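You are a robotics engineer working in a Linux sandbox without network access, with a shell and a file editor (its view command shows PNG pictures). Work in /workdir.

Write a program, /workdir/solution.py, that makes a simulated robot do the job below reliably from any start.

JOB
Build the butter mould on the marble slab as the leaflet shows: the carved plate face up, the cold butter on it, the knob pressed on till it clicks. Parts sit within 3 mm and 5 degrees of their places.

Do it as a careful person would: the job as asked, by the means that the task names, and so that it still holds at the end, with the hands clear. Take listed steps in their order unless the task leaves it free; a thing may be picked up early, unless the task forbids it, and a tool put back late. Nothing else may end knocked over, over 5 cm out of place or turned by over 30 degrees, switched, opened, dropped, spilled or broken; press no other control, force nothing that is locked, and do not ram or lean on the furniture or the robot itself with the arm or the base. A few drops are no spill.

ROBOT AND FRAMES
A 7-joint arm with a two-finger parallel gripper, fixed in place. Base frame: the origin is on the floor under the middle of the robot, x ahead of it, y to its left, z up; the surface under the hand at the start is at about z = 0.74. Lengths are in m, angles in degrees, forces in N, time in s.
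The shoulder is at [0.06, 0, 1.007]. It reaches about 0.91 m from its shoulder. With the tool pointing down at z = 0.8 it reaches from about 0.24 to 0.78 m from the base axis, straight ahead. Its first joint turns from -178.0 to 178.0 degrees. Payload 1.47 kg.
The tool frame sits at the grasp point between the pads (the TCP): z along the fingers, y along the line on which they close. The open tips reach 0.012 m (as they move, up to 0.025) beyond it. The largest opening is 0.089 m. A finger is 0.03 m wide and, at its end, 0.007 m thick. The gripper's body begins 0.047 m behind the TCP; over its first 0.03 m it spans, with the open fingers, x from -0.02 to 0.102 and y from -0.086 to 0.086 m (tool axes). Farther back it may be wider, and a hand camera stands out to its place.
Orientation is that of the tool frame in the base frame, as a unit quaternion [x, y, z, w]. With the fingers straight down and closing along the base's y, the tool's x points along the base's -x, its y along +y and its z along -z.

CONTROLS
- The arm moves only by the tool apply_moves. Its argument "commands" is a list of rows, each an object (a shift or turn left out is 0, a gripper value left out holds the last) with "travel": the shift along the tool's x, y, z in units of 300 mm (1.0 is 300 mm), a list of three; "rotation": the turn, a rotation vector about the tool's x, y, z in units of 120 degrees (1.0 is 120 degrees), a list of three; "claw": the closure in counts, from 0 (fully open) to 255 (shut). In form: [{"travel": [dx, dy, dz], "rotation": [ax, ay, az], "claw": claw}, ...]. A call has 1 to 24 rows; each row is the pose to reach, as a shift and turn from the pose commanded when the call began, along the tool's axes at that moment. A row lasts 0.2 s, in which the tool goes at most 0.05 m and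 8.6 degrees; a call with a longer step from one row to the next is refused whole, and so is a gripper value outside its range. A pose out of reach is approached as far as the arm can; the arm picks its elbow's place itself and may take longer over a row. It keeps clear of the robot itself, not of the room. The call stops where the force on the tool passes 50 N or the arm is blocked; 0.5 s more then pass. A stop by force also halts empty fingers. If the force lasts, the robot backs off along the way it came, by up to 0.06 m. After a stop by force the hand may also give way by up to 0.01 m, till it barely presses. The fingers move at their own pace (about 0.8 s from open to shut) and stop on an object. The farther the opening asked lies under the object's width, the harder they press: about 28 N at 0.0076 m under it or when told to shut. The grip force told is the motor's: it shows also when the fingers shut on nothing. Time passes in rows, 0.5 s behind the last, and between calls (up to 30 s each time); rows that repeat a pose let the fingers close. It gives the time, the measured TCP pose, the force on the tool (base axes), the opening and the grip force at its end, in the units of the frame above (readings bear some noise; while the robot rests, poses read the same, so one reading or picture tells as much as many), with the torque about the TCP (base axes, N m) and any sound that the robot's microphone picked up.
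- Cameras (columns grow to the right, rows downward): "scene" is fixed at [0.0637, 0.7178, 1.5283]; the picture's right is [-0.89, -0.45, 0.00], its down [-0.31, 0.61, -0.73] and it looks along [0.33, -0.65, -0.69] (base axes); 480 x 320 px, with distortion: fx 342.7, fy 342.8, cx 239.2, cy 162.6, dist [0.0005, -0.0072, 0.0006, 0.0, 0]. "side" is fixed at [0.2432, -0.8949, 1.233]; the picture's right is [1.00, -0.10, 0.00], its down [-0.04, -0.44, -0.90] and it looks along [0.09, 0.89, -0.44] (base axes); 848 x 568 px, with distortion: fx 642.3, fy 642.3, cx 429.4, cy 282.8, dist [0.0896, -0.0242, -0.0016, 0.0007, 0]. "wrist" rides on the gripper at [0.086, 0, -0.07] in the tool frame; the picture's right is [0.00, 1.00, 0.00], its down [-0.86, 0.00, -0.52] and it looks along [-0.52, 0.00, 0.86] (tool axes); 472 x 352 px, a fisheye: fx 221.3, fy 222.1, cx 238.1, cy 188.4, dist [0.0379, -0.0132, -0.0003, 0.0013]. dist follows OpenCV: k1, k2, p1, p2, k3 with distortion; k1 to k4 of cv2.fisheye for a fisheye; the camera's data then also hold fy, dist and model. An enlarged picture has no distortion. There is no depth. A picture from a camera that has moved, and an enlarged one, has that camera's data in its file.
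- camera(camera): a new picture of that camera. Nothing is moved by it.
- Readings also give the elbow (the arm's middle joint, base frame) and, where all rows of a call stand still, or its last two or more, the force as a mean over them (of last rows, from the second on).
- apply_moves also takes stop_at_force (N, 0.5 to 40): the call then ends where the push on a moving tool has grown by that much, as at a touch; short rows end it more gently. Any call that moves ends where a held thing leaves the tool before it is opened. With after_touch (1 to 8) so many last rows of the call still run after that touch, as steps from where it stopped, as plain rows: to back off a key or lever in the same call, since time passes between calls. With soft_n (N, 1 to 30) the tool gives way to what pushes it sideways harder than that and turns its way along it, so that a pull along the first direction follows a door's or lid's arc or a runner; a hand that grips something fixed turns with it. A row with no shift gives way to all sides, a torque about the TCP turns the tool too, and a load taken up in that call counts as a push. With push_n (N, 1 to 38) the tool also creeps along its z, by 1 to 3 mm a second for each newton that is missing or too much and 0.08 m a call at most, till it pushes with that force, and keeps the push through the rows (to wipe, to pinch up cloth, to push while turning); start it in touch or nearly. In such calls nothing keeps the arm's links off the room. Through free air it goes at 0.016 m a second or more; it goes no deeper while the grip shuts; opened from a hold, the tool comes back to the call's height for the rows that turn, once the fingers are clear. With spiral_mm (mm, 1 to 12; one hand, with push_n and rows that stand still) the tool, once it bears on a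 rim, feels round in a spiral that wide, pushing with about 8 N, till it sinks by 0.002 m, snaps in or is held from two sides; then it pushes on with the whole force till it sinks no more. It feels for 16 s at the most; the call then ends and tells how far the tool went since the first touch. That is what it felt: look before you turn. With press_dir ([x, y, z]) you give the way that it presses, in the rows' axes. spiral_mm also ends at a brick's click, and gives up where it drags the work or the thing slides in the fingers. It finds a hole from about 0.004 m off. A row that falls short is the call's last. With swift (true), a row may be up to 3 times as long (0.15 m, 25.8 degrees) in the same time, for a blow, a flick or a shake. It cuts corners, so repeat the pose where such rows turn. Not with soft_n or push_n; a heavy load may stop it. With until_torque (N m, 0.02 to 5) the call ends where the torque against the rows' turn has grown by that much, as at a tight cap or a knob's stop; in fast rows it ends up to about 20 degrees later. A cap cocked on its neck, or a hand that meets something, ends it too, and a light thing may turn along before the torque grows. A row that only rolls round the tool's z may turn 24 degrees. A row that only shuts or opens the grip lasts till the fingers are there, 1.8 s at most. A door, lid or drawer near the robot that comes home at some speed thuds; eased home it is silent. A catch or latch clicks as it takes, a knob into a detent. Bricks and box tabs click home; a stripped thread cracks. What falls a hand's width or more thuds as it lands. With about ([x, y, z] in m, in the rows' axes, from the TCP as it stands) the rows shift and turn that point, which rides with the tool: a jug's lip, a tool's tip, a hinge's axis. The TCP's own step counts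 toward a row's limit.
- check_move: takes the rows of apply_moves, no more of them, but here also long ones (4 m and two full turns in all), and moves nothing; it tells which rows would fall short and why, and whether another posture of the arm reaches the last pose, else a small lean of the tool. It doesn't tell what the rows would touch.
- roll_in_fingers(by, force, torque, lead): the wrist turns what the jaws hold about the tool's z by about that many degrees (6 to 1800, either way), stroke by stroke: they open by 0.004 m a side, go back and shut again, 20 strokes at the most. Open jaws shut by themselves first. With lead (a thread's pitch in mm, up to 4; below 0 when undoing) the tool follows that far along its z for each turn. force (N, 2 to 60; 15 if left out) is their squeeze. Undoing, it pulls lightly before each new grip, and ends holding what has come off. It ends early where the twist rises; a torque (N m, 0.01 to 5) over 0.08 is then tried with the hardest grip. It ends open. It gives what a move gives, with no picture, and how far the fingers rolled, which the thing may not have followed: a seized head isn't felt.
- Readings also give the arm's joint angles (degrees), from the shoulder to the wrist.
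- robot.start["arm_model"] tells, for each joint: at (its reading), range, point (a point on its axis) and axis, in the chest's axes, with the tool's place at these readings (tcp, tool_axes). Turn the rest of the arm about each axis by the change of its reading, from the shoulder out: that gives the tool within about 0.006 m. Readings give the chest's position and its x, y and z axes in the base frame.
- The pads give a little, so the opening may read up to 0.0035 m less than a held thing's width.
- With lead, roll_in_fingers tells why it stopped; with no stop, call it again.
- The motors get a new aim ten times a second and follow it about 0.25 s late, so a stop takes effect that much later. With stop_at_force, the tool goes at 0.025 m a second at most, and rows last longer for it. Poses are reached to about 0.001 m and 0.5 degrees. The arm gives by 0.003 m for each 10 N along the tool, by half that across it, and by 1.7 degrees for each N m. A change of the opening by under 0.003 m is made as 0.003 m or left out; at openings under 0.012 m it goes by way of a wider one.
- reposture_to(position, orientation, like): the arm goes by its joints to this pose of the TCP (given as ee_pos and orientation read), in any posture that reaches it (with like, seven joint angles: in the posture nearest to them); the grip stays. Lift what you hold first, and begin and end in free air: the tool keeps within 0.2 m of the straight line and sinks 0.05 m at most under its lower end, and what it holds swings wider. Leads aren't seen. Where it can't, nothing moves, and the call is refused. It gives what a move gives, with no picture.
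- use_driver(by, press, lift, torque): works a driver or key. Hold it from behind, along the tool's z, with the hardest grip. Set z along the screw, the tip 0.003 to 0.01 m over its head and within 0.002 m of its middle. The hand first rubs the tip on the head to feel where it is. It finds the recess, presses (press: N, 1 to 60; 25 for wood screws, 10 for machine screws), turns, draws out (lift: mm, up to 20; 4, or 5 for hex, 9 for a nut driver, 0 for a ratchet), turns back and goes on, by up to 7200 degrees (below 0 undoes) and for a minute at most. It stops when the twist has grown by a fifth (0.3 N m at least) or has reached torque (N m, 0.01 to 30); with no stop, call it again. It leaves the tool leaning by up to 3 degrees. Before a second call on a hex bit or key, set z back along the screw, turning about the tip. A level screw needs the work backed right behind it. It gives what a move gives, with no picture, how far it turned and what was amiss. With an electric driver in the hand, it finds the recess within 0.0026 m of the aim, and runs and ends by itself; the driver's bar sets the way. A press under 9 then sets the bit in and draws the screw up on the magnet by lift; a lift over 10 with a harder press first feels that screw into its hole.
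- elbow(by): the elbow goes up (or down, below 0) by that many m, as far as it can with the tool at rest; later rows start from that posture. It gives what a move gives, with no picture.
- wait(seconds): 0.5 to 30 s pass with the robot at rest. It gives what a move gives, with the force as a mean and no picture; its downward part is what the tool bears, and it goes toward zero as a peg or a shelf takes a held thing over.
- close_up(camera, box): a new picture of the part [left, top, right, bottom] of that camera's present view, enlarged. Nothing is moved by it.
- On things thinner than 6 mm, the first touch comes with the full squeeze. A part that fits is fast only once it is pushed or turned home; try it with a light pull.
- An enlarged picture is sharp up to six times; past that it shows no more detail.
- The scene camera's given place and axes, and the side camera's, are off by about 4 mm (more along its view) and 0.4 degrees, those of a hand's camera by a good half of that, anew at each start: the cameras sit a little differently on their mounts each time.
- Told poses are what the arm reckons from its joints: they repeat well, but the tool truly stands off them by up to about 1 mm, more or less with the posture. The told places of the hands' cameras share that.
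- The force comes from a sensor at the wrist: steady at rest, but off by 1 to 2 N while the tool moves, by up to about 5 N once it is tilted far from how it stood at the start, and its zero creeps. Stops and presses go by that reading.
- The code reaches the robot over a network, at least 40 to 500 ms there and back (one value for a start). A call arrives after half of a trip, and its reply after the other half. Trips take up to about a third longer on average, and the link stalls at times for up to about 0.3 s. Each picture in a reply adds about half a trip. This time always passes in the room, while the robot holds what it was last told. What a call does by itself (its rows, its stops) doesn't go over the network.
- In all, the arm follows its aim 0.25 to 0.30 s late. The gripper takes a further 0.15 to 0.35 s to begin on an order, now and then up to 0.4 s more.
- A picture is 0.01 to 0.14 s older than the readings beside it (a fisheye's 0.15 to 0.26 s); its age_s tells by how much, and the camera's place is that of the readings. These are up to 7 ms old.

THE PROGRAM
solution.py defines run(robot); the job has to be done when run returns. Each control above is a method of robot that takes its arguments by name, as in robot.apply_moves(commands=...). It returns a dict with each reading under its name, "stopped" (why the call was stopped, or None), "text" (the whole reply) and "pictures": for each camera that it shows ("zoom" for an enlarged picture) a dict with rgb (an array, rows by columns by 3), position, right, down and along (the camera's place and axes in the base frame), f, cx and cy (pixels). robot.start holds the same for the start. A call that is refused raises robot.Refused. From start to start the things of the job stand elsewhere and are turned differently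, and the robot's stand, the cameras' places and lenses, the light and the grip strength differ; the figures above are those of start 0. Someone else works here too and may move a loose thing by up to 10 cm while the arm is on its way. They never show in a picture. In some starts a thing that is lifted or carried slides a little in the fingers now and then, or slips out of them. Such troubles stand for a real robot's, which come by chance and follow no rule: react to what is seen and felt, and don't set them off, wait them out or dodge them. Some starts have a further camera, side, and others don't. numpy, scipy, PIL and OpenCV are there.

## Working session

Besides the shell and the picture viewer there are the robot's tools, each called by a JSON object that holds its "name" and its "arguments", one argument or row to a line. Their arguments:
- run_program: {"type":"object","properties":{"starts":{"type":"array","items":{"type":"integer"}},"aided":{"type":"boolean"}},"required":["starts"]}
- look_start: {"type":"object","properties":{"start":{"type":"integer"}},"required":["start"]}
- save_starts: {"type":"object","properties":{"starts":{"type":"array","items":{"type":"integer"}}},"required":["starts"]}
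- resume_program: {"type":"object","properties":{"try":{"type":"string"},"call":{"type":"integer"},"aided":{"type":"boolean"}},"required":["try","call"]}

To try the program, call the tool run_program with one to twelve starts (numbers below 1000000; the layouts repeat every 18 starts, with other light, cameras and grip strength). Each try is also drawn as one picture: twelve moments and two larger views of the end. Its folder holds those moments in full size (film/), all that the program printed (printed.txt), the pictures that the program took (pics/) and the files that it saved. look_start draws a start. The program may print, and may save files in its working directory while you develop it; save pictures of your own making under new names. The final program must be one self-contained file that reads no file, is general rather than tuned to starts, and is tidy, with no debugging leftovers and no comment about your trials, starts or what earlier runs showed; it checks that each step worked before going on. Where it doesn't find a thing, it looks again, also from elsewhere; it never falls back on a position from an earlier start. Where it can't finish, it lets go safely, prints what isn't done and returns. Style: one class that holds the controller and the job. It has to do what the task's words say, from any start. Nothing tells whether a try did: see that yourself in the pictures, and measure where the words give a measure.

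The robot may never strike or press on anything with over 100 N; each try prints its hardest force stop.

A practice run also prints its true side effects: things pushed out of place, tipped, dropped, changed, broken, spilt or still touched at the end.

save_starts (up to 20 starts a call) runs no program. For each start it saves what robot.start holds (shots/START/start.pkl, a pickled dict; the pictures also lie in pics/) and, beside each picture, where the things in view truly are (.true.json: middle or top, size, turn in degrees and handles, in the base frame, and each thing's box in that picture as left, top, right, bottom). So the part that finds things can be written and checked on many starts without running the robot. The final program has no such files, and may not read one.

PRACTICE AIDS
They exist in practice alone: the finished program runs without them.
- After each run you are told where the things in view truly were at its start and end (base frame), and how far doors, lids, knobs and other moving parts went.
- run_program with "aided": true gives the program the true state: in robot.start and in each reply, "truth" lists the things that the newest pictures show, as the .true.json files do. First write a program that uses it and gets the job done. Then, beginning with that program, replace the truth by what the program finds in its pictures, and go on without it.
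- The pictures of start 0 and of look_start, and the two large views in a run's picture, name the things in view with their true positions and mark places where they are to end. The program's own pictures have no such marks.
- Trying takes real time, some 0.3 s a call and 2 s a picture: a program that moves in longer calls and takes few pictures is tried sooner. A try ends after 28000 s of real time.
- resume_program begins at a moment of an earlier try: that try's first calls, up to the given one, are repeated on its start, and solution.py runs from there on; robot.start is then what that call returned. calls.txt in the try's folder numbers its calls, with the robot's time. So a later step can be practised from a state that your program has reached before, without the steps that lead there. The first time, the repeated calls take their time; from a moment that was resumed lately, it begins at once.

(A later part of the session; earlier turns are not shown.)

{"name": "run_program", "arguments": {
  "starts": [36,37,38,39,40,41],
  "aided": true
}}

```text
start 36: the program ran to its end; ended at 27 s after 25 calls; force stops 0; side effects: none; picture: runs/007_start36/film.png
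truly, at the start (base frame, m): marble slab middle [0.471, 0.11, 0.761], turned 80.0 degrees; grooved side middle [0.311, 0.238, 0.773], turned 108.0 degrees; end board middle [0.624, 0.295, 0.773], turned -79.0 degrees; brass staple middle [0.555, -0.271, 0.752], turned -127.0 degrees; grooved side middle [0.519, 0.47, 0.773], turned 9.0 degrees; end board middle [0.543, 0.372, 0.773], turned -54.0 degrees; brass staple middle [0.287, -0.132, 0.752], turned -89.0 degrees; carved plate middle [0.505, -0.132, 0.746], turned 128.0 degrees; cold butter middle [0.342, -0.404, 0.765], turned 58.0 degrees; pressing block middle [0.304, 0.046, 0.756], turned -73.0 degrees; wooden knob middle [0.279, -0.06, 0.757], turned -127.0 degrees; staple rest middle [0.46, -0.26, 0.751], turned -90.0 degrees; leaflet middle [0.708, 0.04, 0.873], turned -84.0 degrees; butter tile middle [0.335, -0.319, 0.743], turned -86.0 degrees
truly, at the end (base frame, m): marble slab middle [0.471, 0.11, 0.761], turned 80.0 degrees; grooved side middle [0.311, 0.238, 0.773], turned 108.0 degrees; end board middle [0.624, 0.295, 0.773], turned -79.0 degrees; brass staple middle [0.555, -0.271, 0.752], turned -127.0 degrees; grooved side middle [0.519, 0.47, 0.773], turned 9.0 degrees; end board middle [0.543, 0.372, 0.773], turned -54.0 degrees; brass staple middle [0.287, -0.132, 0.752], turned -89.0 degrees; carved plate middle [0.505, -0.132, 0.746], turned 128.0 degrees; cold butter middle [0.342, -0.404, 0.765], turned 58.0 degrees; pressing block middle [0.304, 0.046, 0.756], turned -73.0 degrees; wooden knob middle [0.279, -0.06, 0.757], turned -127.0 degrees; butter tile middle [0.335, -0.319, 0.743], turned -86.0 degrees; staple rest middle [0.46, -0.26, 0.751], turned -90.0 degrees
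 27.1 [0.181, -0.3052, 1.0639] [0.951, 0.29, 0.1, -0.03] F [0.4, 0.1, 0.2] w 0.0887 0.0 [-56.0, -28.0, -15.9, 126.6, 4.3, 83.3, -104.5] None

start 37: the program ran to its end; ended at 27 s after 25 calls; force stops 0; side effects: none; picture: runs/007_start37/film.png
truly, at the start (base frame, m): marble slab middle [0.253, 0.358, 0.761], turned 126.0 degrees; grooved side middle [0.009, 0.518, 0.773], turned -60.0 degrees; end board middle [0.118, 0.72, 0.773], turned -6.0 degrees; brass staple middle [0.41, 0.435, 0.752], turned 176.0 degrees; grooved side middle [0.231, 0.617, 0.773], turned -137.0 degrees; end board middle [0.089, 0.644, 0.773], turned -58.0 degrees; brass staple middle [0.661, 0.308, 0.752], turned 57.0 degrees; carved plate middle [0.382, 0.118, 0.746], turned 142.0 degrees; cold butter middle [0.553, 0.098, 0.767], turned -150.0 degrees; pressing block middle [0.34, 0.573, 0.756], turned 114.0 degrees; wooden knob middle [0.512, 0.388, 0.757], turned -157.0 degrees; butter tile middle [0.53, 0.124, 0.743], turned -57.0 degrees; staple rest middle [0.58, 0.212, 0.751], turned -45.0 degrees
truly, at the end (base frame, m): marble slab middle [0.253, 0.358, 0.761], turned 126.0 degrees; grooved side middle [0.009, 0.518, 0.773], turned -60.0 degrees; end board middle [0.118, 0.72, 0.773], turned -6.0 degrees; brass staple middle [0.41, 0.435, 0.752], turned 176.0 degrees; grooved side middle [0.231, 0.617, 0.773], turned -137.0 degrees; end board middle [0.089, 0.644, 0.773], turned -58.0 degrees; brass staple middle [0.661, 0.308, 0.752], turned 57.0 degrees; carved plate middle [0.382, 0.118, 0.746], turned 142.0 degrees; cold butter middle [0.553, 0.098, 0.767], turned -150.0 degrees; pressing block middle [0.34, 0.573, 0.756],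 turned 114.0 degrees; wooden knob middle [0.512, 0.388, 0.757], turned -157.0 degrees; butter tile middle [0.53, 0.124, 0.743], turned -57.0 degrees
 26.6 [0.3599, -0.1305, 1.0626] [0.768, 0.631, 0.083, -0.069] F [0.0, -0.6, -0.4] w 0.0888 0.0 [-10.5, -28.1, -16.7, 126.8, 4.3, 83.4, -104.5] None

start 38: the program ran to its end; ended at 24 s after 25 calls; force stops 0; side effects: none; picture: runs/007_start38/film.png
truly, at the start (base frame, m): marble slab middle [0.529, -0.078, 0.761], turned 1.0 degrees; grooved side middle [0.486, 0.152, 0.773], turned 48.0 degrees; end board middle [0.599, 0.105, 0.773], turned -93.0 degrees; brass staple middle [0.551, -0.228, 0.752], turned 72.0 degrees; grooved side middle [0.439, 0.324, 0.773], turned 134.0 degrees; end board middle [0.575, 0.029, 0.773], turned -85.0 degrees; brass staple middle [0.654, -0.346, 0.752], turned -125.0 degrees; carved plate middle [0.445, -0.333, 0.746], turned 30.0 degrees; cold butter middle [0.411, -0.55, 0.766], turned 46.0 degrees; pressing block middle [0.544, -0.338, 0.756], turned -89.0 degrees; wooden knob middle [0.363, -0.231, 0.757], turned 168.0 degrees; butter tile middle [0.426, -0.478, 0.743], turned -87.0 degrees; staple rest middle [0.56, -0.46, 0.751], turned -90.0 degrees
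truly, at the end (base frame, m): marble slab middle [0.529, -0.078, 0.761], turned 1.0 degrees; grooved side middle [0.486, 0.152, 0.773], turned 48.0 degrees; end board middle [0.599, 0.105, 0.773], turned -93.0 degrees; brass staple middle [0.551, -0.228, 0.752], turned 72.0 degrees; grooved side middle [0.439, 0.324, 0.773], turned 134.0 degrees; end board middle [0.575, 0.029, 0.773], turned -85.0 degrees; brass staple middle [0.654, -0.346, 0.752], turned -125.0 degrees; carved plate middle [0.445, -0.333, 0.746], turned 30.0 degrees; cold butter middle [0.411, -0.55, 0.766], turned 46.0 degrees; pressing block middle [0.544, -0.338, 0.756], turned -89.0 degrees; wooden knob middle [0.363, -0.231, 0.757], turned 168.0 degrees; butter tile middle [0.426, -0.478, 0.743], turned -87.0 degrees
 24.4 [0.1814, -0.3051, 1.0635] [0.95, 0.293, 0.1, -0.029] F [-0.2, 0.2, -0.7] w 0.0888 0.1 [-55.3, -28.1, -16.4, 126.7, 4.0, 83.1, -104.5] None

start 39: the program ran to its end; ended at 35 s after 25 calls; force stops 0; side effects: none; picture: runs/007_start39/film.png
truly, at the start (base frame, m): marble slab middle [0.446, 0.06, 0.761], turned 176.0 degrees; grooved side middle [0.332, 0.28, 0.773], turned 81.0 degrees; end board middle [0.563, 0.309, 0.773], turned -70.0 degrees; brass staple middle [0.411, -0.171, 0.752], turned -59.0 degrees; grooved side middle [0.577, 0.403, 0.773], turned 175.0 degrees; end board middle [0.458, 0.203, 0.773], turned -70.0 degrees; brass staple middle [0.343, -0.388, 0.756], turned -105.0 degrees; carved plate middle [0.31, -0.125, 0.746], turned 89.0 degrees; cold butter middle [0.669, -0.318, 0.761], turned 86.0 degrees; pressing block middle [0.538, -0.347, 0.756], turned 101.0 degrees; wooden knob middle [0.278, -0.237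, 0.757], turned 69.0 degrees
truly, at the end (base frame, m): marble slab middle [0.446, 0.06, 0.761], turned 176.0 degrees; grooved side middle [0.332, 0.28, 0.773], turned 81.0 degrees; end board middle [0.563, 0.309, 0.773], turned -70.0 degrees; brass staple middle [0.411, -0.171, 0.752], turned -59.0 degrees; grooved side middle [0.577, 0.403, 0.773], turned 175.0 degrees; end board middle [0.458, 0.203, 0.773], turned -70.0 degrees; brass staple middle [0.343, -0.388, 0.756], turned -105.0 degrees; carved plate middle [0.31, -0.125, 0.746], turned 89.0 degrees; cold butter middle [0.669, -0.318, 0.761], turned 86.0 degrees; pressing block middle [0.538, -0.347, 0.756], turned 101.0 degrees; wooden knob middle [0.278, -0.237, 0.757], turned 69.0 degrees; butter tile middle [0.358, -0.404, 0.743], turned -93.0 degrees; staple rest middle [0.46, -0.36, 0.751], turned -90.0 degrees
 34.6 [0.1823, -0.3032, 1.0633] [0.952, 0.288, 0.102, -0.031] F [0.3, -0.3, -0.3] w 0.0888 0.1 [-55.6, -28.2, -16.1, 126.8, 4.3, 83.3, -104.0] None

start 40: the program ran to its end; ended at 38 s after 25 calls; force stops 0; side effects: none; picture: runs/007_start40/film.png
truly, at the start (base frame, m): marble slab middle [0.463, 0.092, 0.761], turned -16.0 degrees; grooved side middle [0.426, 0.353, 0.773], turned -86.0 degrees; end board middle [0.63, 0.251, 0.773], turned -61.0 degrees; brass staple middle [0.642, -0.114, 0.752], turned -3.0 degrees; grooved side middle [0.338, 0.326, 0.773], turned -107.0 degrees; end board middle [0.51, 0.297, 0.773], turned -102.0 degrees; brass staple middle [0.552, -0.426, 0.752], turned -61.0 degrees; carved plate middle [0.393, -0.115, 0.746], turned -62.0 degrees; cold butter middle [0.3, -0.355, 0.765], turned 92.0 degrees;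 pressing block middle [0.517, -0.16, 0.756], turned -40.0 degrees; wooden knob middle [0.687, -0.345, 0.757], turned 109.0 degrees; staple rest middle [0.51, -0.31, 0.751], turned -90.0 degrees; butter tile middle [0.352, -0.315, 0.743], turned -86.0 degrees; leaflet middle [0.791, -0.035, 0.873], turned -89.0 degrees
truly, at the end (base frame, m): marble slab middle [0.463, 0.092, 0.761], turned -16.0 degrees; grooved side middle [0.426, 0.353, 0.773], turned -86.0 degrees; end board middle [0.63, 0.251, 0.773], turned -61.0 degrees; brass staple middle [0.642, -0.114, 0.752], turned -3.0 degrees; grooved side middle [0.338, 0.326, 0.773], turned -107.0 degrees; end board middle [0.51, 0.297, 0.773], turned -102.0 degrees; brass staple middle [0.552, -0.426, 0.752], turned -61.0 degrees; carved plate middle [0.393, -0.115, 0.746], turned -62.0 degrees; cold butter middle [0.3, -0.355, 0.765], turned 92.0 degrees; pressing block middle [0.517, -0.16, 0.756], turned -40.0 degrees; wooden knob middle [0.687, -0.345, 0.757], turned 109.0 degrees; butter tile middle [0.352, -0.315, 0.743], turned -86.0 degrees
 37.6 [0.1825, -0.3045, 1.0639] [0.952, 0.289, 0.098, -0.03] F [0.3, -0.1, 0.0] w 0.089 0.1 [-55.8, -27.9, -15.8, 126.5, 4.2, 83.3, -104.1] None

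start 41: the program ran to its end; ended at 38 s after 25 calls; force stops 0; side effects: none; picture: runs/007_start41/film.png
truly, at the start (base frame, m): marble slab middle [0.55, 0.002, 0.761], turned -111.0 degrees; grooved side middle [0.367, 0.014, 0.773], turned 97.0 degrees; end board middle [0.589, 0.299, 0.773], turned -83.0 degrees; brass staple middle [0.473, -0.49, 0.756], turned -175.0 degrees; grooved side middle [0.431, 0.216, 0.773], turned 20.0 degrees; end board middle [0.591, 0.194, 0.773], turned -101.0 degrees; brass staple middle [0.676, -0.298, 0.752], turned 99.0 degrees; carved plate middle [0.477, -0.278, 0.746], turned 41.0 degrees; cold butter middle [0.351, -0.453, 0.761], turned 88.0 degrees; pressing block middle [0.756, -0.376, 0.756], turned -178.0 degrees; wooden knob middle [0.607, -0.202, 0.757], turned -143.0 degrees
truly, at the end (base frame, m): marble slab middle [0.55, 0.002, 0.761], turned -111.0 degrees; grooved side middle [0.367, 0.014, 0.773], turned 97.0 degrees; end board middle [0.589, 0.299, 0.773], turned -83.0 degrees; brass staple middle [0.473, -0.49, 0.756], turned -175.0 degrees; grooved side middle [0.431, 0.216, 0.773], turned 20.0 degrees; end board middle [0.591, 0.194, 0.773], turned -101.0 degrees; brass staple middle [0.676, -0.298, 0.752], turned 99.0 degrees; carved plate middle [0.477, -0.278, 0.746], turned 41.0 degrees; cold butter middle [0.351, -0.453, 0.761], turned 88.0 degrees; pressing block middle [0.756, -0.376, 0.756], turned -178.0 degrees; wooden knob middle [0.607, -0.202, 0.757], turned -143.0 degrees; butter tile middle [0.452, -0.441, 0.743], turned -81.0 degrees
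 36.9 [0.1798, -0.3045, 1.0623] [0.951, 0.289, 0.102, -0.029] F [-0.1, -0.2, -0.4] w 0.0888 0.1 [-55.3, -28.3, -16.7, 127.0, 4.1, 83.1, -104.3] None
```

{"name": "run_program", "arguments": {
  "starts": [42,43,44,45,46,47,48,49,50,51,52,53],
  "aided": true
}}

```text
start 42: the program ran to its end; ended at 30 s after 25 calls; force stops 0; side effects: none; picture: runs/008_start42/film.png
truly, at the start (base frame, m): marble slab middle [0.514, -0.004, 0.761], turned 90.0 degrees; grooved side middle [0.547, 0.339, 0.773], turned 180.0 degrees; end board middle [0.475, 0.24, 0.773], turned -111.0 degrees; brass staple middle [0.344, -0.207, 0.752], turned 105.0 degrees; grooved side middle [0.342, 0.189, 0.773], turned 103.0 degrees; end board middle [0.467, 0.187, 0.773], turned -93.0 degrees; brass staple middle [0.637, -0.311, 0.752], turned 113.0 degrees; carved plate middle [0.525, -0.252, 0.746], turned -178.0 degrees; cold butter middle [0.35, -0.38, 0.766], turned 173.0 degrees; pressing block middle [0.36, -0.048, 0.756], turned -131.0 degrees; wooden knob middle [0.66, -0.14, 0.757], turned -30.0 degrees; butter tile middle [0.403, -0.369, 0.743], turned -103.0 degrees; staple rest middle [0.51, -0.41, 0.751], turned -90.0 degrees
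truly, at the end (base frame, m): marble slab middle [0.514, -0.004, 0.761], turned 90.0 degrees; grooved side middle [0.547, 0.339, 0.773], turned 180.0 degrees; end board middle [0.475, 0.24, 0.773], turned -111.0 degrees; brass staple middle [0.344, -0.207, 0.752], turned 105.0 degrees; grooved side middle [0.342, 0.189, 0.773], turned 103.0 degrees; end board middle [0.467, 0.187, 0.773], turned -93.0 degrees; brass staple middle [0.637, -0.311, 0.752], turned 113.0 degrees; carved plate middle [0.525, -0.252, 0.746], turned -178.0 degrees; cold butter middle [0.35, -0.38, 0.766], turned 173.0 degrees; pressing block middle [0.36, -0.048, 0.756], turned -131.0 degrees; wooden knob middle [0.66, -0.14, 0.757], turned -30.0 degrees; butter tile middle [0.403, -0.369, 0.743], turned -103.0 degrees
 29.7 [0.1808, -0.301, 1.0636] [0.952, 0.287, 0.1, -0.032] F [-0.4, -0.3, -0.1] w 0.0888 0.1 [-56.2, -28.5, -15.6, 127.0, 4.3, 83.6, -104.0] None

start 43: the program ran to its end; ended at 34 s after 25 calls; force stops 0; side effects: none; picture: runs/008_start43/film.png
truly, at the start (base frame, m): marble slab middle [0.434, 0.1, 0.761], turned -20.0 degrees; grooved side middle [0.321, 0.317, 0.773], turned -57.0 degrees; end board middle [0.505, 0.412, 0.773], turned -101.0 degrees; brass staple middle [0.514, -0.279, 0.756], turned -147.0 degrees; grooved side middle [0.447, 0.363, 0.773], turned -90.0 degrees; end board middle [0.529, 0.313, 0.773], turned -60.0 degrees; brass staple middle [0.269, -0.189, 0.752], turned 27.0 degrees; carved plate middle [0.394, -0.125, 0.746], turned -104.0 degrees; cold butter middle [0.305, -0.349, 0.766], turned 68.0 degrees; pressing block middle [0.626, -0.223, 0.756], turned 67.0 degrees; wooden knob middle [0.606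, -0.075, 0.757], turned 177.0 degrees
truly, at the end (base frame, m): marble slab middle [0.434, 0.1, 0.761], turned -20.0 degrees; grooved side middle [0.321, 0.317, 0.773], turned -57.0 degrees; end board middle [0.505, 0.412, 0.773], turned -101.0 degrees; brass staple middle [0.514, -0.279, 0.756], turned -147.0 degrees; grooved side middle [0.447, 0.363, 0.773], turned -90.0 degrees; end board middle [0.529, 0.313, 0.773], turned -60.0 degrees; brass staple middle [0.269, -0.189, 0.752], turned 27.0 degrees; carved plate middle [0.394, -0.125, 0.746], turned -104.0 degrees; cold butter middle [0.305, -0.349, 0.766], turned 68.0 degrees; pressing block middle [0.626, -0.223, 0.756], turned 67.0 degrees; wooden knob middle [0.606, -0.075, 0.757], turned 177.0 degrees; butter tile middle [0.359, -0.282, 0.743], turned -94.0 degrees; staple rest middle [0.465, -0.296, 0.751], turned -105.0 degrees
 33.4 [0.1826, -0.3046, 1.0642] [0.95, 0.293, 0.1, -0.029] F [0.2, -0.1, 0.2] w 0.0888 0.0 [-55.0, -28.1, -16.5, 126.5, 3.9, 83.2, -104.2] None

start 44: the program ran to its end; ended at 26 s after 25 calls; force stops 0; side effects: none; picture: runs/008_start44/film.png
truly, at the start (base frame, m): marble slab middle [0.472, 0.066, 0.761], turned -169.0 degrees; grooved side middle [0.392, 0.374, 0.773], turned -107.0 degrees; end board middle [0.6, 0.347, 0.773], turned -89.0 degrees; brass staple middle [0.51, -0.214, 0.752], turned -149.0 degrees; grooved side middle [0.466, 0.295, 0.773], turned -91.0 degrees; end board middle [0.524, 0.2, 0.773], turned -89.0 degrees; brass staple middle [0.545, -0.084, 0.752], turned -127.0 degrees; carved plate middle [0.609, -0.321, 0.746], turned -95.0 degrees; cold butter middle [0.305, -0.169, 0.761], turned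 -90.0 degrees; pressing block middle [0.429, -0.102, 0.756], turned 8.0 degrees; wooden knob middle [0.422, -0.505, 0.757], turned 174.0 degrees
truly, at the end (base frame, m): marble slab middle [0.472, 0.066, 0.761], turned -169.0 degrees; grooved side middle [0.392, 0.374, 0.773], turned -107.0 degrees; end board middle [0.6, 0.347, 0.773], turned -89.0 degrees; brass staple middle [0.51, -0.214, 0.752], turned -149.0 degrees; grooved side middle [0.466, 0.295, 0.773], turned -91.0 degrees; end board middle [0.524, 0.2, 0.773], turned -89.0 degrees; brass staple middle [0.545, -0.084, 0.752], turned -127.0 degrees; carved plate middle [0.609, -0.321, 0.746], turned -95.0 degrees; cold butter middle [0.305, -0.169, 0.761], turned -90.0 degrees; pressing block middle [0.429, -0.102, 0.756], turned 8.0 degrees; wooden knob middle [0.422, -0.505, 0.757], turned 174.0 degrees; butter tile middle [0.39, -0.37, 0.743], turned -90.0 degrees
 25.5 [0.1812, -0.3042, 1.0639] [0.951, 0.29, 0.099, -0.031] F [0.4, 0.0, 0.6] w 0.0889 0.1 [-56.1, -27.9, -15.8, 126.5, 4.2, 83.5, -104.4] None

start 45: the program ran to its end; ended at 24 s after 25 calls; force stops 0; side effects: none; picture: runs/008_start45/film.png
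truly, at the start (base frame, m): marble slab middle [0.381, 0.091, 0.761], turned -84.0 degrees; grooved side middle [0.48, 0.465, 0.773], turned 77.0 degrees; end board middle [0.568, 0.427, 0.773], turned -68.0 degrees; brass staple middle [0.698, -0.274, 0.752], turned 136.0 degrees; grooved side middle [0.658, 0.367, 0.773], turned 89.0 degrees; end board middle [0.514, 0.295, 0.773], turned -86.0 degrees; brass staple middle [0.43, -0.38, 0.752], turned -47.0 degrees; carved plate middle [0.603, -0.066, 0.746], turned -165.0 degrees; cold butter middle [0.315, -0.285, 0.765], turned -175.0 degrees; pressing block middle [0.537, 0.185, 0.756], turned -114.0 degrees; wooden knob middle [0.403, -0.175, 0.757], turned -177.0 degrees; leaflet middle [0.823, 0.111, 0.873], turned -85.0 degrees; staple rest middle [0.51, -0.26, 0.751], turned -90.0 degrees
truly, at the end (base frame, m): marble slab middle [0.381, 0.091, 0.761], turned -84.0 degrees; grooved side middle [0.48, 0.465, 0.773], turned 77.0 degrees; end board middle [0.568, 0.427, 0.773], turned -68.0 degrees; brass staple middle [0.698, -0.274, 0.752], turned 136.0 degrees; grooved side middle [0.658, 0.367, 0.773], turned 89.0 degrees; end board middle [0.514, 0.295, 0.773], turned -86.0 degrees; brass staple middle [0.43, -0.38, 0.752], turned -47.0 degrees; carved plate middle [0.603, -0.066, 0.746], turned -165.0 degrees; cold butter middle [0.315, -0.285, 0.765], turned -175.0 degrees; pressing block middle [0.537, 0.185, 0.756], turned -114.0 degrees; wooden knob middle [0.403, -0.175, 0.757], turned -177.0 degrees; butter tile middle [0.389, -0.3, 0.743], turned -89.0 degrees
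 24.1 [0.1817, -0.3038, 1.0642] [0.952, 0.288, 0.099, -0.032] F [-0.4, -0.1, -0.1] w 0.0888 0.1 [-54.6, -28.1, -16.8, 126.4, 3.8, 83.6, -103.6] None

start 46: the program ran to its end; ended at 32 s after 25 calls; force stops 0; side effects: none; picture: runs/008_start46/film.png
truly, at the start (base frame, m): marble slab middle [0.591, -0.147, 0.761], turned -84.0 degrees; grooved side middle [0.419, 0.275, 0.773], turned 116.0 degrees; end board middle [0.718, 0.221, 0.773], turned -100.0 degrees; brass staple middle [0.666, -0.362, 0.752], turned -13.0 degrees; grooved side middle [0.515, 0.219, 0.773], turned -99.0 degrees; end board middle [0.585, 0.179, 0.773], turned -103.0 degrees; brass staple middle [0.556, -0.534, 0.752], turned 10.0 degrees; carved plate middle [0.375, -0.282, 0.746], turned -84.0 degrees; cold butter middle [0.421, -0.127, 0.761], turned 121.0 degrees; pressing block middle [0.357, -0.492, 0.756], turned -91.0 degrees; wooden knob middle [0.401, 0.034, 0.757], turned 165.0 degrees; butter tile middle [0.44, -0.42, 0.743], turned -90.0 degrees; staple rest middle [0.56, -0.41, 0.751], turned -90.0 degrees
truly, at the end (base frame, m): marble slab middle [0.591, -0.147, 0.761], turned -84.0 degrees; grooved side middle [0.419, 0.275, 0.773], turned 116.0 degrees; end board middle [0.718, 0.221, 0.773], turned -100.0 degrees; brass staple middle [0.666, -0.362, 0.752], turned -13.0 degrees; grooved side middle [0.515, 0.219, 0.773], turned -99.0 degrees; end board middle [0.585, 0.179, 0.773], turned -103.0 degrees; brass staple middle [0.556, -0.534, 0.752], turned 10.0 degrees; carved plate middle [0.375, -0.282, 0.746], turned -84.0 degrees; cold butter middle [0.421, -0.127, 0.761], turned 121.0 degrees; pressing block middle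 [0.357, -0.492, 0.756], turned -91.0 degrees; wooden knob middle [0.401, 0.034, 0.757], turned 165.0 degrees; butter tile middle [0.44, -0.42, 0.743], turned -90.0 degrees
 31.2 [0.182, -0.303, 1.0633] [0.951, 0.291, 0.103, -0.033] F [-0.3, -0.4, -0.4] w 0.0888 0.0 [-56.0, -27.9, -15.9, 126.6, 4.6, 83.6, -104.6] None

start 47: the program ran to its end; ended at 35 s after 25 calls; force stops 0; side effects: none; picture: runs/008_start47/film.png
truly, at the start (base frame, m): marble slab middle [0.535, -0.033, 0.761], turned 85.0 degrees; grooved side middle [0.404, 0.099, 0.773], turned -85.0 degrees; end board middle [0.512, 0.239, 0.773], turned -60.0 degrees; brass staple middle [0.303, -0.38, 0.752], turned 121.0 degrees; grooved side middle [0.444, 0.367, 0.773], turned -143.0 degrees; end board middle [0.586, 0.177, 0.773], turned -104.0 degrees; brass staple middle [0.334, -0.112, 0.752], turned 57.0 degrees; carved plate middle [0.347, -0.261, 0.746], turned 70.0 degrees; cold butter middle [0.487, -0.533, 0.761], turned 14.0 degrees; pressing block middle [0.514, -0.263, 0.756], turned -61.0 degrees; wooden knob middle [0.621, -0.22, 0.757], turned -105.0 degrees
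truly, at the end (base frame, m): marble slab middle [0.535, -0.033, 0.761], turned 85.0 degrees; grooved side middle [0.404, 0.099, 0.773], turned -85.0 degrees; end board middle [0.512, 0.239, 0.773], turned -60.0 degrees; brass staple middle [0.303, -0.38, 0.752], turned 121.0 degrees; grooved side middle [0.444, 0.367, 0.773], turned -143.0 degrees; end board middle [0.586, 0.177, 0.773], turned -104.0 degrees; brass staple middle [0.334, -0.112, 0.752], turned 57.0 degrees; carved plate middle [0.347, -0.261, 0.746], turned 70.0 degrees; cold butter middle [0.487, -0.533, 0.761], turned 14.0 degrees; pressing block middle [0.514, -0.263, 0.756], turned -61.0 degrees; wooden knob middle [0.621, -0.22, 0.757], turned -105.0 degrees; butter tile middle [0.39, -0.42, 0.743], turned -90.0 degrees
 34.1 [0.1808, -0.3028, 1.063] [0.951, 0.292, 0.099, -0.03] F [-0.1, 0.1, 0.1] w 0.0887 0.1 [-55.2, -28.4, -16.4, 126.9, 3.8, 83.4, -104.2] None

start 48: the program ran to its end; ended at 27 s after 25 calls; force stops 0; side effects: none; picture: runs/008_start48/film.png
truly, at the start (base frame, m): marble slab middle [0.409, 0.113, 0.761], turned -120.0 degrees; grooved side middle [0.328, 0.4, 0.773], turned -127.0 degrees; end board middle [0.539, 0.435, 0.773], turned -56.0 degrees; brass staple middle [0.627, -0.151, 0.752], turned -66.0 degrees; grooved side middle [0.415, 0.38, 0.773], turned -90.0 degrees; end board middle [0.575, 0.341, 0.773], turned -63.0 degrees; brass staple middle [0.7, -0.246, 0.752], turned -8.0 degrees; carved plate middle [0.307, -0.126, 0.746], turned -144.0 degrees; cold butter middle [0.27, -0.331, 0.764], turned -63.0 degrees; pressing block middle [0.437, -0.13, 0.756], turned -110.0 degrees; wooden knob middle [0.543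, -0.133, 0.757], turned -57.0 degrees; leaflet middle [0.737, 0.109, 0.873], turned -89.0 degrees
truly, at the end (base frame, m): marble slab middle [0.409, 0.113, 0.761], turned -120.0 degrees; grooved side middle [0.328, 0.4, 0.773], turned -127.0 degrees; end board middle [0.539, 0.435, 0.773], turned -56.0 degrees; brass staple middle [0.627, -0.151, 0.752], turned -66.0 degrees; grooved side middle [0.415, 0.38, 0.773], turned -90.0 degrees; end board middle [0.575, 0.341, 0.773], turned -63.0 degrees; brass staple middle [0.7, -0.246, 0.752], turned -8.0 degrees; carved plate middle [0.307, -0.126, 0.746], turned -144.0 degrees; cold butter middle [0.27, -0.331, 0.764], turned -63.0 degrees; pressing block middle [0.437, -0.13, 0.756], turned -110.0 degrees; wooden knob middle [0.543, -0.133, 0.757], turned -57.0 degrees; butter tile middle [0.34, -0.27, 0.743], turned -90.0 degrees; staple rest middle [0.46, -0.26, 0.751], turned -90.0 degrees
 27.0 [0.1812, -0.3043, 1.0621] [0.95, 0.293, 0.102, -0.03] F [-0.1, 0.0, 0.0] w 0.0888 0.0 [-55.7, -28.1, -16.2, 126.9, 4.3, 83.1, -104.8] None

start 49: the program ran to its end; ended at 31 s after 25 calls; force stops 0; side effects: none; picture: runs/008_start49/film.png
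truly, at the start (base frame, m): marble slab middle [0.544, 0.106, 0.761], turned -166.0 degrees; grooved side middle [0.55, 0.393, 0.773], turned -52.0 degrees; end board middle [0.653, 0.308, 0.773], turned -127.0 degrees; brass staple middle [0.591, -0.065, 0.752], turned 110.0 degrees; grooved side middle [0.43, 0.325, 0.773], turned -68.0 degrees; end board middle [0.683, 0.253, 0.773], turned -84.0 degrees; brass staple middle [0.632, -0.259, 0.752], turned 1.0 degrees; carved plate middle [0.437, -0.126, 0.746], turned 168.0 degrees; cold butter middle [0.447, -0.282, 0.767], turned -12.0 degrees; pressing block middle [0.701, -0.198, 0.756], turned 86.0 degrees; wooden knob middle [0.582, -0.169, 0.757], turned -141.0 degrees; butter tile middle [0.492, -0.271, 0.743], turned -87.0 degrees; staple rest middle [0.61, -0.36, 0.751], turned -90.0 degrees
truly, at the end (base frame, m): marble slab middle [0.544, 0.106, 0.761], turned -166.0 degrees; grooved side middle [0.55, 0.393, 0.773], turned -52.0 degrees; end board middle [0.653, 0.308, 0.773], turned -127.0 degrees; brass staple middle [0.591, -0.065, 0.752], turned 110.0 degrees; grooved side middle [0.43, 0.325, 0.773], turned -68.0 degrees; end board middle [0.683, 0.253, 0.773], turned -84.0 degrees; brass staple middle [0.632, -0.259, 0.752], turned 1.0 degrees; carved plate middle [0.437, -0.126, 0.746], turned 168.0 degrees; cold butter middle [0.447, -0.282, 0.767], turned -12.0 degrees; pressing block middle [0.701, -0.198, 0.756], turned 86.0 degrees; wooden knob middle [0.582, -0.169, 0.757], turned -141.0 degrees; butter tile middle [0.492, -0.271, 0.743], turned -87.0 degrees
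 30.4 [0.184, -0.3038, 1.0629] [0.95, 0.292, 0.102, -0.03] F [0.1, -0.4, 0.1] w 0.0888 0.0 [-55.8, -27.9, -15.8, 126.7, 4.5, 83.2, -104.5] None

start 50: the program ran to its end; ended at 29 s after 25 calls; force stops 0; side effects: none; picture: runs/008_start50/film.png
truly, at the start (base frame, m): marble slab middle [0.43, 0.0, 0.761], turned -90.0 degrees; grooved side middle [0.415, 0.326, 0.773], turned -93.0 degrees; end board middle [0.564, 0.285, 0.773], turned -122.0 degrees; brass staple middle [0.295, -0.158, 0.752], turned 96.0 degrees; grooved side middle [0.281, 0.081, 0.773], turned 111.0 degrees; end board middle [0.497, 0.212, 0.773], turned -90.0 degrees; brass staple middle [0.571, -0.1, 0.752], turned 4.0 degrees; carved plate middle [0.521, -0.22, 0.746], turned -64.0 degrees; cold butter middle [0.291, -0.382, 0.767], turned -108.0 degrees; pressing block middle [0.668, -0.344, 0.756], turned -88.0 degrees; wooden knob middle [0.558, 0.097, 0.757], turned 57.0 degrees; staple rest middle [0.46, -0.36, 0.751], turned -90.0 degrees; butter tile middle [0.343, -0.361, 0.743], turned -118.0 degrees; leaflet middle [0.723, 0.029, 0.873], turned -90.0 degrees
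truly, at the end (base frame, m): marble slab middle [0.43, 0.0, 0.761], turned -90.0 degrees; grooved side middle [0.415, 0.326, 0.773], turned -93.0 degrees; end board middle [0.564, 0.285, 0.773], turned -122.0 degrees; brass staple middle [0.295, -0.158, 0.752], turned 96.0 degrees; grooved side middle [0.281, 0.081, 0.773], turned 111.0 degrees; end board middle [0.497, 0.212, 0.773], turned -90.0 degrees; brass staple middle [0.571, -0.1, 0.752], turned 4.0 degrees; carved plate middle [0.521, -0.22, 0.746], turned -64.0 degrees; cold butter middle [0.291, -0.382, 0.767], turned -108.0 degrees; pressing block middle [0.668, -0.344, 0.756], turned -88.0 degrees; wooden knob middle [0.558, 0.097, 0.757], turned 57.0 degrees; butter tile middle [0.343, -0.361, 0.743], turned -118.0 degrees; staple rest middle [0.46, -0.36, 0.751], turned -90.0 degrees
 29.0 [0.18, -0.3022, 1.063] [0.951, 0.29, 0.1, -0.03] F [0.1, -0.1, -0.1] w 0.0888 0.1 [-55.2, -28.7, -16.6, 127.2, 3.8, 83.3, -104.1] None

start 51: the program ran to its end; ended at 28 s after 25 calls; force stops 0; side effects: none; picture: runs/008_start51/film.png
truly, at the start (base frame, m): marble slab middle [0.525, 0.043, 0.761], turned 76.0 degrees; grooved side middle [0.434, 0.31, 0.773], turned 60.0 degrees; end board middle [0.648, 0.274, 0.773], turned -122.0 degrees; brass staple middle [0.302, -0.243, 0.752], turned 150.0 degrees; grooved side middle [0.323, 0.291, 0.773], turned 101.0 degrees; end board middle [0.625, 0.219, 0.773], turned -93.0 degrees; brass staple middle [0.646, -0.243, 0.752], turned 172.0 degrees; carved plate middle [0.323, -0.108, 0.746], turned -79.0 degrees; cold butter middle [0.396, -0.327, 0.766], turned -116.0 degrees; pressing block middle [0.4, -0.17, 0.756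], turned -89.0 degrees; wooden knob middle [0.34, 0.014, 0.757], turned 45.0 degrees; staple rest middle [0.51, -0.36, 0.751], turned -90.0 degrees; butter tile middle [0.364, -0.391, 0.743], turned -109.0 degrees; leaflet middle [0.808, -0.08, 0.873], turned -94.0 degrees
truly, at the end (base frame, m): marble slab middle [0.525, 0.043, 0.761], turned 76.0 degrees; grooved side middle [0.434, 0.31, 0.773], turned 60.0 degrees; end board middle [0.648, 0.274, 0.773], turned -122.0 degrees; brass staple middle [0.302, -0.243, 0.752], turned 150.0 degrees; grooved side middle [0.323, 0.291, 0.773], turned 101.0 degrees; end board middle [0.625, 0.219, 0.773], turned -93.0 degrees; brass staple middle [0.646, -0.243, 0.752], turned 172.0 degrees; carved plate middle [0.323, -0.108, 0.746], turned -79.0 degrees; cold butter middle [0.396, -0.327, 0.766], turned -116.0 degrees; pressing block middle [0.4, -0.17, 0.756], turned -89.0 degrees; wooden knob middle [0.34, 0.014, 0.757], turned 45.0 degrees; butter tile middle [0.364, -0.391, 0.743], turned -109.0 degrees
 28.0 [0.1816, -0.302, 1.0636] [0.951, 0.29, 0.102, -0.029] F [-0.1, -0.2, 0.5] w 0.089 0.0 [-55.0, -28.7, -16.6, 127.1, 4.0, 83.3, -104.0] None

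start 52: the program ran to its end; ended at 29 s after 25 calls; force stops 0; side effects: none; picture: runs/008_start52/film.png
truly, at the start (base frame, m): marble slab middle [0.52, 0.062, 0.761], turned -167.0 degrees; grooved side middle [0.402, 0.35, 0.773], turned -169.0 degrees; end board middle [0.603, 0.435, 0.773], turned -124.0 degrees; brass staple middle [0.318, -0.004, 0.752], turned -56.0 degrees; grooved side middle [0.341, 0.158, 0.773], turned -87.0 degrees; end board middle [0.563, 0.335, 0.773], turned -100.0 degrees; brass staple middle [0.617, -0.36, 0.752], turned 136.0 degrees; carved plate middle [0.353, -0.147, 0.746], turned -33.0 degrees; cold butter middle [0.368, -0.306, 0.766], turned -135.0 degrees; pressing block middle [0.461, -0.14, 0.756], turned -97.0 degrees; wooden knob middle [0.598, -0.087, 0.757], turned -7.0 degrees; staple rest middle [0.51, -0.26, 0.751], turned -90.0 degrees; butter tile middle [0.419, -0.315, 0.743], turned -82.0 degrees; leaflet middle [0.82, 0.059, 0.873], turned -78.0 degrees
truly, at the end (base frame, m): marble slab middle [0.52, 0.062, 0.761], turned -167.0 degrees; grooved side middle [0.402, 0.35, 0.773], turned -169.0 degrees; end board middle [0.603, 0.435, 0.773], turned -124.0 degrees; brass staple middle [0.318, -0.004, 0.752], turned -56.0 degrees; grooved side middle [0.341, 0.158, 0.773], turned -87.0 degrees; end board middle [0.563, 0.335, 0.773], turned -100.0 degrees; brass staple middle [0.617, -0.36, 0.752], turned 136.0 degrees; carved plate middle [0.353, -0.147, 0.746], turned -33.0 degrees; cold butter middle [0.368, -0.306, 0.766], turned -135.0 degrees; pressing block middle [0.461, -0.14, 0.756], turned -97.0 degrees; wooden knob middle [0.598, -0.087, 0.757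], turned -7.0 degrees; butter tile middle [0.419, -0.315, 0.743], turned -82.0 degrees
 28.5 [0.1831, -0.305, 1.0643] [0.951, 0.292, 0.102, -0.032] F [0.4, 0.5, 0.3] w 0.0889 0.1 [-54.9, -27.7, -16.7, 126.2, 4.3, 83.5, -104.3] None

start 53: the program ran to its end; ended at 30 s after 25 calls; force stops 0; side effects: none; picture: runs/008_start53/film.png
truly, at the start (base frame, m): marble slab middle [0.426, 0.035, 0.761], turned -8.0 degrees; grooved side middle [0.339, 0.285, 0.773], turned -103.0 degrees; end board middle [0.435, 0.368, 0.773], turned -108.0 degrees; brass staple middle [0.499, -0.444, 0.752], turned -126.0 degrees; grooved side middle [0.716, 0.259, 0.773], turned 125.0 degrees; end board middle [0.54, 0.239, 0.773], turned -100.0 degrees; brass staple middle [0.583, -0.455, 0.752], turned 11.0 degrees; carved plate middle [0.388, -0.164, 0.746], turned 137.0 degrees; cold butter middle [0.344, -0.422, 0.767], turned 149.0 degrees; pressing block middle [0.58, -0.171, 0.756], turned -76.0 degrees; wooden knob middle [0.483, -0.136, 0.757], turned 126.0 degrees; staple rest middle [0.51, -0.36, 0.751], turned -90.0 degrees; butter tile middle [0.388, -0.406, 0.743], turned -80.0 degrees; leaflet middle [0.773, -0.124, 0.873], turned -89.0 degrees
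truly, at the end (base frame, m): marble slab middle [0.426, 0.035, 0.761], turned -8.0 degrees; grooved side middle [0.339, 0.285, 0.773], turned -103.0 degrees; end board middle [0.435, 0.368, 0.773], turned -108.0 degrees; brass staple middle [0.499, -0.444, 0.752], turned -126.0 degrees; grooved side middle [0.716, 0.259, 0.773], turned 125.0 degrees; end board middle [0.54, 0.239, 0.773], turned -100.0 degrees; brass staple middle [0.583, -0.455, 0.752], turned 11.0 degrees; carved plate middle [0.388, -0.164, 0.746], turned 137.0 degrees; cold butter middle [0.344, -0.422, 0.767], turned 149.0 degrees; pressing block middle [0.58, -0.171, 0.756], turned -76.0 degrees; wooden knob middle [0.483, -0.136, 0.757], turned 126.0 degrees; butter tile middle [0.388, -0.406, 0.743], turned -80.0 degrees
 29.4 [0.1805, -0.3035, 1.063] [0.952, 0.289, 0.099, -0.029] F [-0.4, 0.3, -0.3] w 0.0888 0.0 [-54.5, -28.6, -17.0, 127.0, 3.5, 83.2, -103.6] None
```

```bash
cd /workdir; cat > data.py <<'EOF'
import pickle,json,glob,numpy as np
def truth(layout):
    T={}
    def add(ts):
        for t in ts:
            key=[k for k in T if k[0]==t['name'] and np.linalg.norm(np.array(k[1])-t['centre'])<0.01]
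            if not key: T[(t['name'],tuple(t['centre']))]=t
    for c in ('scene','side','wrist'): add(json.load(open(f'/workdir/shots/{layout}/pics/000_{c}.true.json'))['things'])
    for tag,r,l in pickle.load(open(glob.glob(f'/workdir/runs/00[78]_start{36+layout}/log.pkl')[0],'rb')):
        add(r.get('truth',[]))
    return list(T.values())
def survey(layout):
    L=pickle.load(open(glob.glob(f'/workdir/runs/00[78]_start{36+layout}/log.pkl')[0],'rb'))
    return [(r['pictures']['wrist'],l) for t,r,l in L if t=='raw'], L[-1][1]
if __name__=='__main__':
    TT={i:truth(i) for i in range(18)}
    pickle.dump(TT,open('truth.pkl','wb'))
    for i in TT: print(i,len(TT[i]),[ (t['centre'][:2],t['yaw']) for t in TT[i] if t['name']=='leaflet'],end='; ')
EOF
python3 data.py
cat > t1.py <<'EOF'
import cv2,numpy as np,data
def proj(z,P):
    Q=(P-z['position'])@np.array([z['right'],z['down'],z['along']]).T
    r=np.hypot(Q[...,0],Q[...,1])+1e-9; th=np.arctan2(r,Q[...,2]); k=z['dist']
    td=th*(1+k[0]*th**2+k[1]*th**4+k[2]*th**6+k[3]*th**8)
    return np.stack([z['cx']+z['f']*td*Q[...,0]/r,z['cy']+z['fy']*td*Q[...,1]/r],-1).astype(np.float32)
V,_=data.survey(7)
ims=[v['rgb'] for v,l in V]
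top=np.hstack([cv2.resize(ims[i],None,fx=.75,fy=.75,interpolation=cv2.INTER_AREA) for i in (1,3,5,8)])
out=[]
for h in (0.764,0.806):
    Y,X=np.meshgrid(np.arange(.6,-.6,-.0017),np.arange(.95,.15,-.0017))
    P=np.stack([X,Y,0*X+h],-1); S=[]
    for v,l in V:
        u=proj(v,P); ok=(u[...,1]<220)&(u[...,1]>0)&(np.hypot(u[...,0]-238,u[...,1]-188)<232)
        im=cv2.remap(v['rgb'],u[...,0],u[...,1],cv2.INTER_LINEAR).astype(np.float32); im[~ok]=np.nan; S.append(im)
    S=np.array(S); w=(S[...,0]-S[...,1])/(S[...,0]+S[...,1]+10); w[np.isnan(w)]=9
    k=w.argmin(0); out.append(np.nan_to_num(np.take_along_axis(S,k[None,...,None],0)[0]).astype(np.uint8))
o=np.hstack(out); W=min(o.shape[1],top.shape[1])
cv2.imwrite('v/a.png',np.vstack([top[:,:W],o[:,:W]])[...,::-1])
EOF
python3 t1.py
```

```text
0 14 [([0.708, 0.04], -84.0)]; 1 14 [([0.437, 0.715], -45.0)]; 2 14 [([0.846, -0.01], -83.0)]; 3 14 [([0.768, 0.017], -77.0)]; 4 14 [([0.791, -0.035], -89.0)]; 5 14 [([0.871, -0.103], -86.0)]; 6 14 [([0.825, -0.074], -95.0)]; 7 14 [([0.751, 0.227], -86.0)]; 8 14 [([0.807, -0.071], -91.0)]; 9 14 [([0.823, 0.111], -85.0)]; 10 14 [([0.861, -0.035], -95.0)]; 11 14 [([0.811, -0.022], -85.0)]; 12 14 [([0.737, 0.109], -89.0)]; 13 14 [([0.913, 0.052], -89.0)]; 14 14 [([0.723, 0.029], -90.0)]; 15 14 [([0.808, -0.08], -94.0)]; 16 14 [([0.82, 0.059], -78.0)]; 17 14 [([0.773, -0.124], -89.0)]; 
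```

View /workdir/v/a.png

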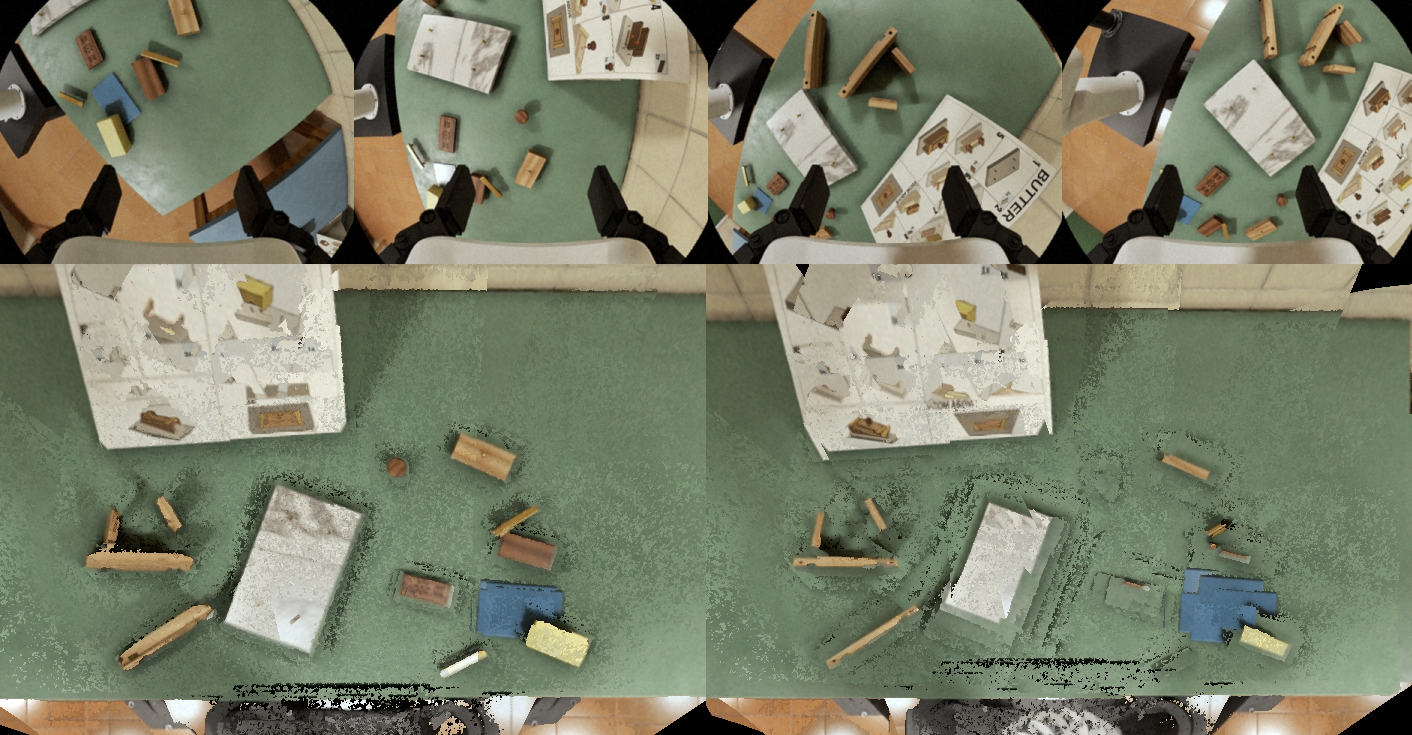

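```bash
cd /workdir; cat > t2.py <<'EOF'
import cv2,numpy as np,data,pickle
from scipy.spatial.transform import Rotation as Rot
exec(open('t1.py').read().split('V,_')[0])
TT=pickle.load(open('truth.pkl','rb'))
st={}
for i in range(18):
    V,_=data.survey(i)
    allp=np.vstack([v['rgb'][20:200:4,100:370:4].reshape(-1,3) for v,l in V]).astype(float)
    g=allp[(allp[:,1]>allp[:,0]*1.06)&(allp[:,1]>allp[:,2]*1.06)&(allp[:,1]>40)]
    tab=np.median(g,0); st.setdefault('table',[]).append(tab)
    for t in TT[i]:
        h={'marble slab':.764,'pressing block':.764,'leaflet':None}.get(t['name'],t['centre'][2]+t['size'][2]/2)
        if h is None: continue
        X,Y=np.meshgrid(np.linspace(-.3,.3,7),np.linspace(-.3,.3,7))
        P=np.stack([X*t['size'][0],Y*t['size'][1],0*X],-1)@Rot.from_euler('z',t['yaw'],degrees=True).as_matrix().T+[*t['centre'][:2],h]
        S=[]
        for v,l in V:
            u=proj(v,P); ok=(u[...,1]<220)&(u[...,1]>0)&(np.hypot(u[...,0]-238,u[...,1]-188)<232)
            if ok.all(): S.append(np.median(cv2.remap(v['rgb'],u[...,0],u[...,1],cv2.INTER_LINEAR).reshape(-1,3),0))
        c=np.median(S,0)/tab
        st.setdefault(t['name'],[]).append([np.log(c[0]/c[1]),np.log(c[1]/c[2]),np.log(c[1]),len(S)])
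np.set_printoptions(precision=2,suppress=True)
t=np.array(st['table']); print(np.log(t[:,0]/t[:,1]),np.log(t[:,1]/t[:,2]))
for k,v in st.items():
    v=np.array(v); print(f'{k:15s}',v.min(0),np.median(v,0),v.max(0))
EOF
python3 t2.py
```

```text
[-0.18 -0.13 -0.13 -0.11 -0.17 -0.19 -0.12 -0.14 -0.08 -0.09 -0.13 -0.17
 -0.15 -0.15 -0.14 -0.17 -0.17 -0.1 ] [0.17 0.19 0.22 0.24 0.16 0.17 0.24 0.22 0.23 0.27 0.17 0.17 0.25 0.2
 0.19 0.19 0.18 0.28]
table           [ 94. 106.  83.] [106.  123.5  99. ] [126. 144. 121.]
marble slab     [ 0.16 -0.18  0.37  2.  ] [ 0.19 -0.15  0.47  3.  ] [ 0.22 -0.12  0.58  5.  ]
grooved side    [0.27 0.06 0.04 2.  ] [0.35 0.13 0.21 3.  ] [0.41 0.18 0.35 7.  ]
end board       [ 0.31  0.09 -0.13  1.  ] [0.39 0.17 0.13 3.  ] [0.48 0.26 0.26 4.  ]
brass staple    [ 0.23  0.12 -0.26  2.  ] [ 0.45  0.51 -0.12  3.  ] [0.5  0.61 0.48 8.  ]
carved plate    [ 0.51  0.12 -0.83  3.  ] [ 0.56  0.19 -0.6   5.  ] [ 0.65  0.38 -0.37  7.  ]
cold butter     [0.17 0.12 0.4  2.  ] [0.22 0.21 0.5  3.  ] [0.26 0.3  0.56 6.  ]
pressing block  [ 0.35  0.13 -0.05  2.  ] [0.4  0.2  0.08 3.  ] [0.47 0.25 0.2  8.  ]
wooden knob     [ 0.39  0.09 -0.65  3.  ] [ 0.53  0.26 -0.5   4.5 ] [ 0.59  0.3  -0.13  9.  ]
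staple rest     [ 0.54  0.18 -0.59  3.  ] [ 0.59  0.28 -0.49  4.  ] [ 0.63  0.31 -0.33  5.  ]
butter tile     [-0.2  -0.44 -0.5   3.  ] [-0.17 -0.39 -0.15  3.  ] [ 0.04  0.17 -0.03  5.  ]
```

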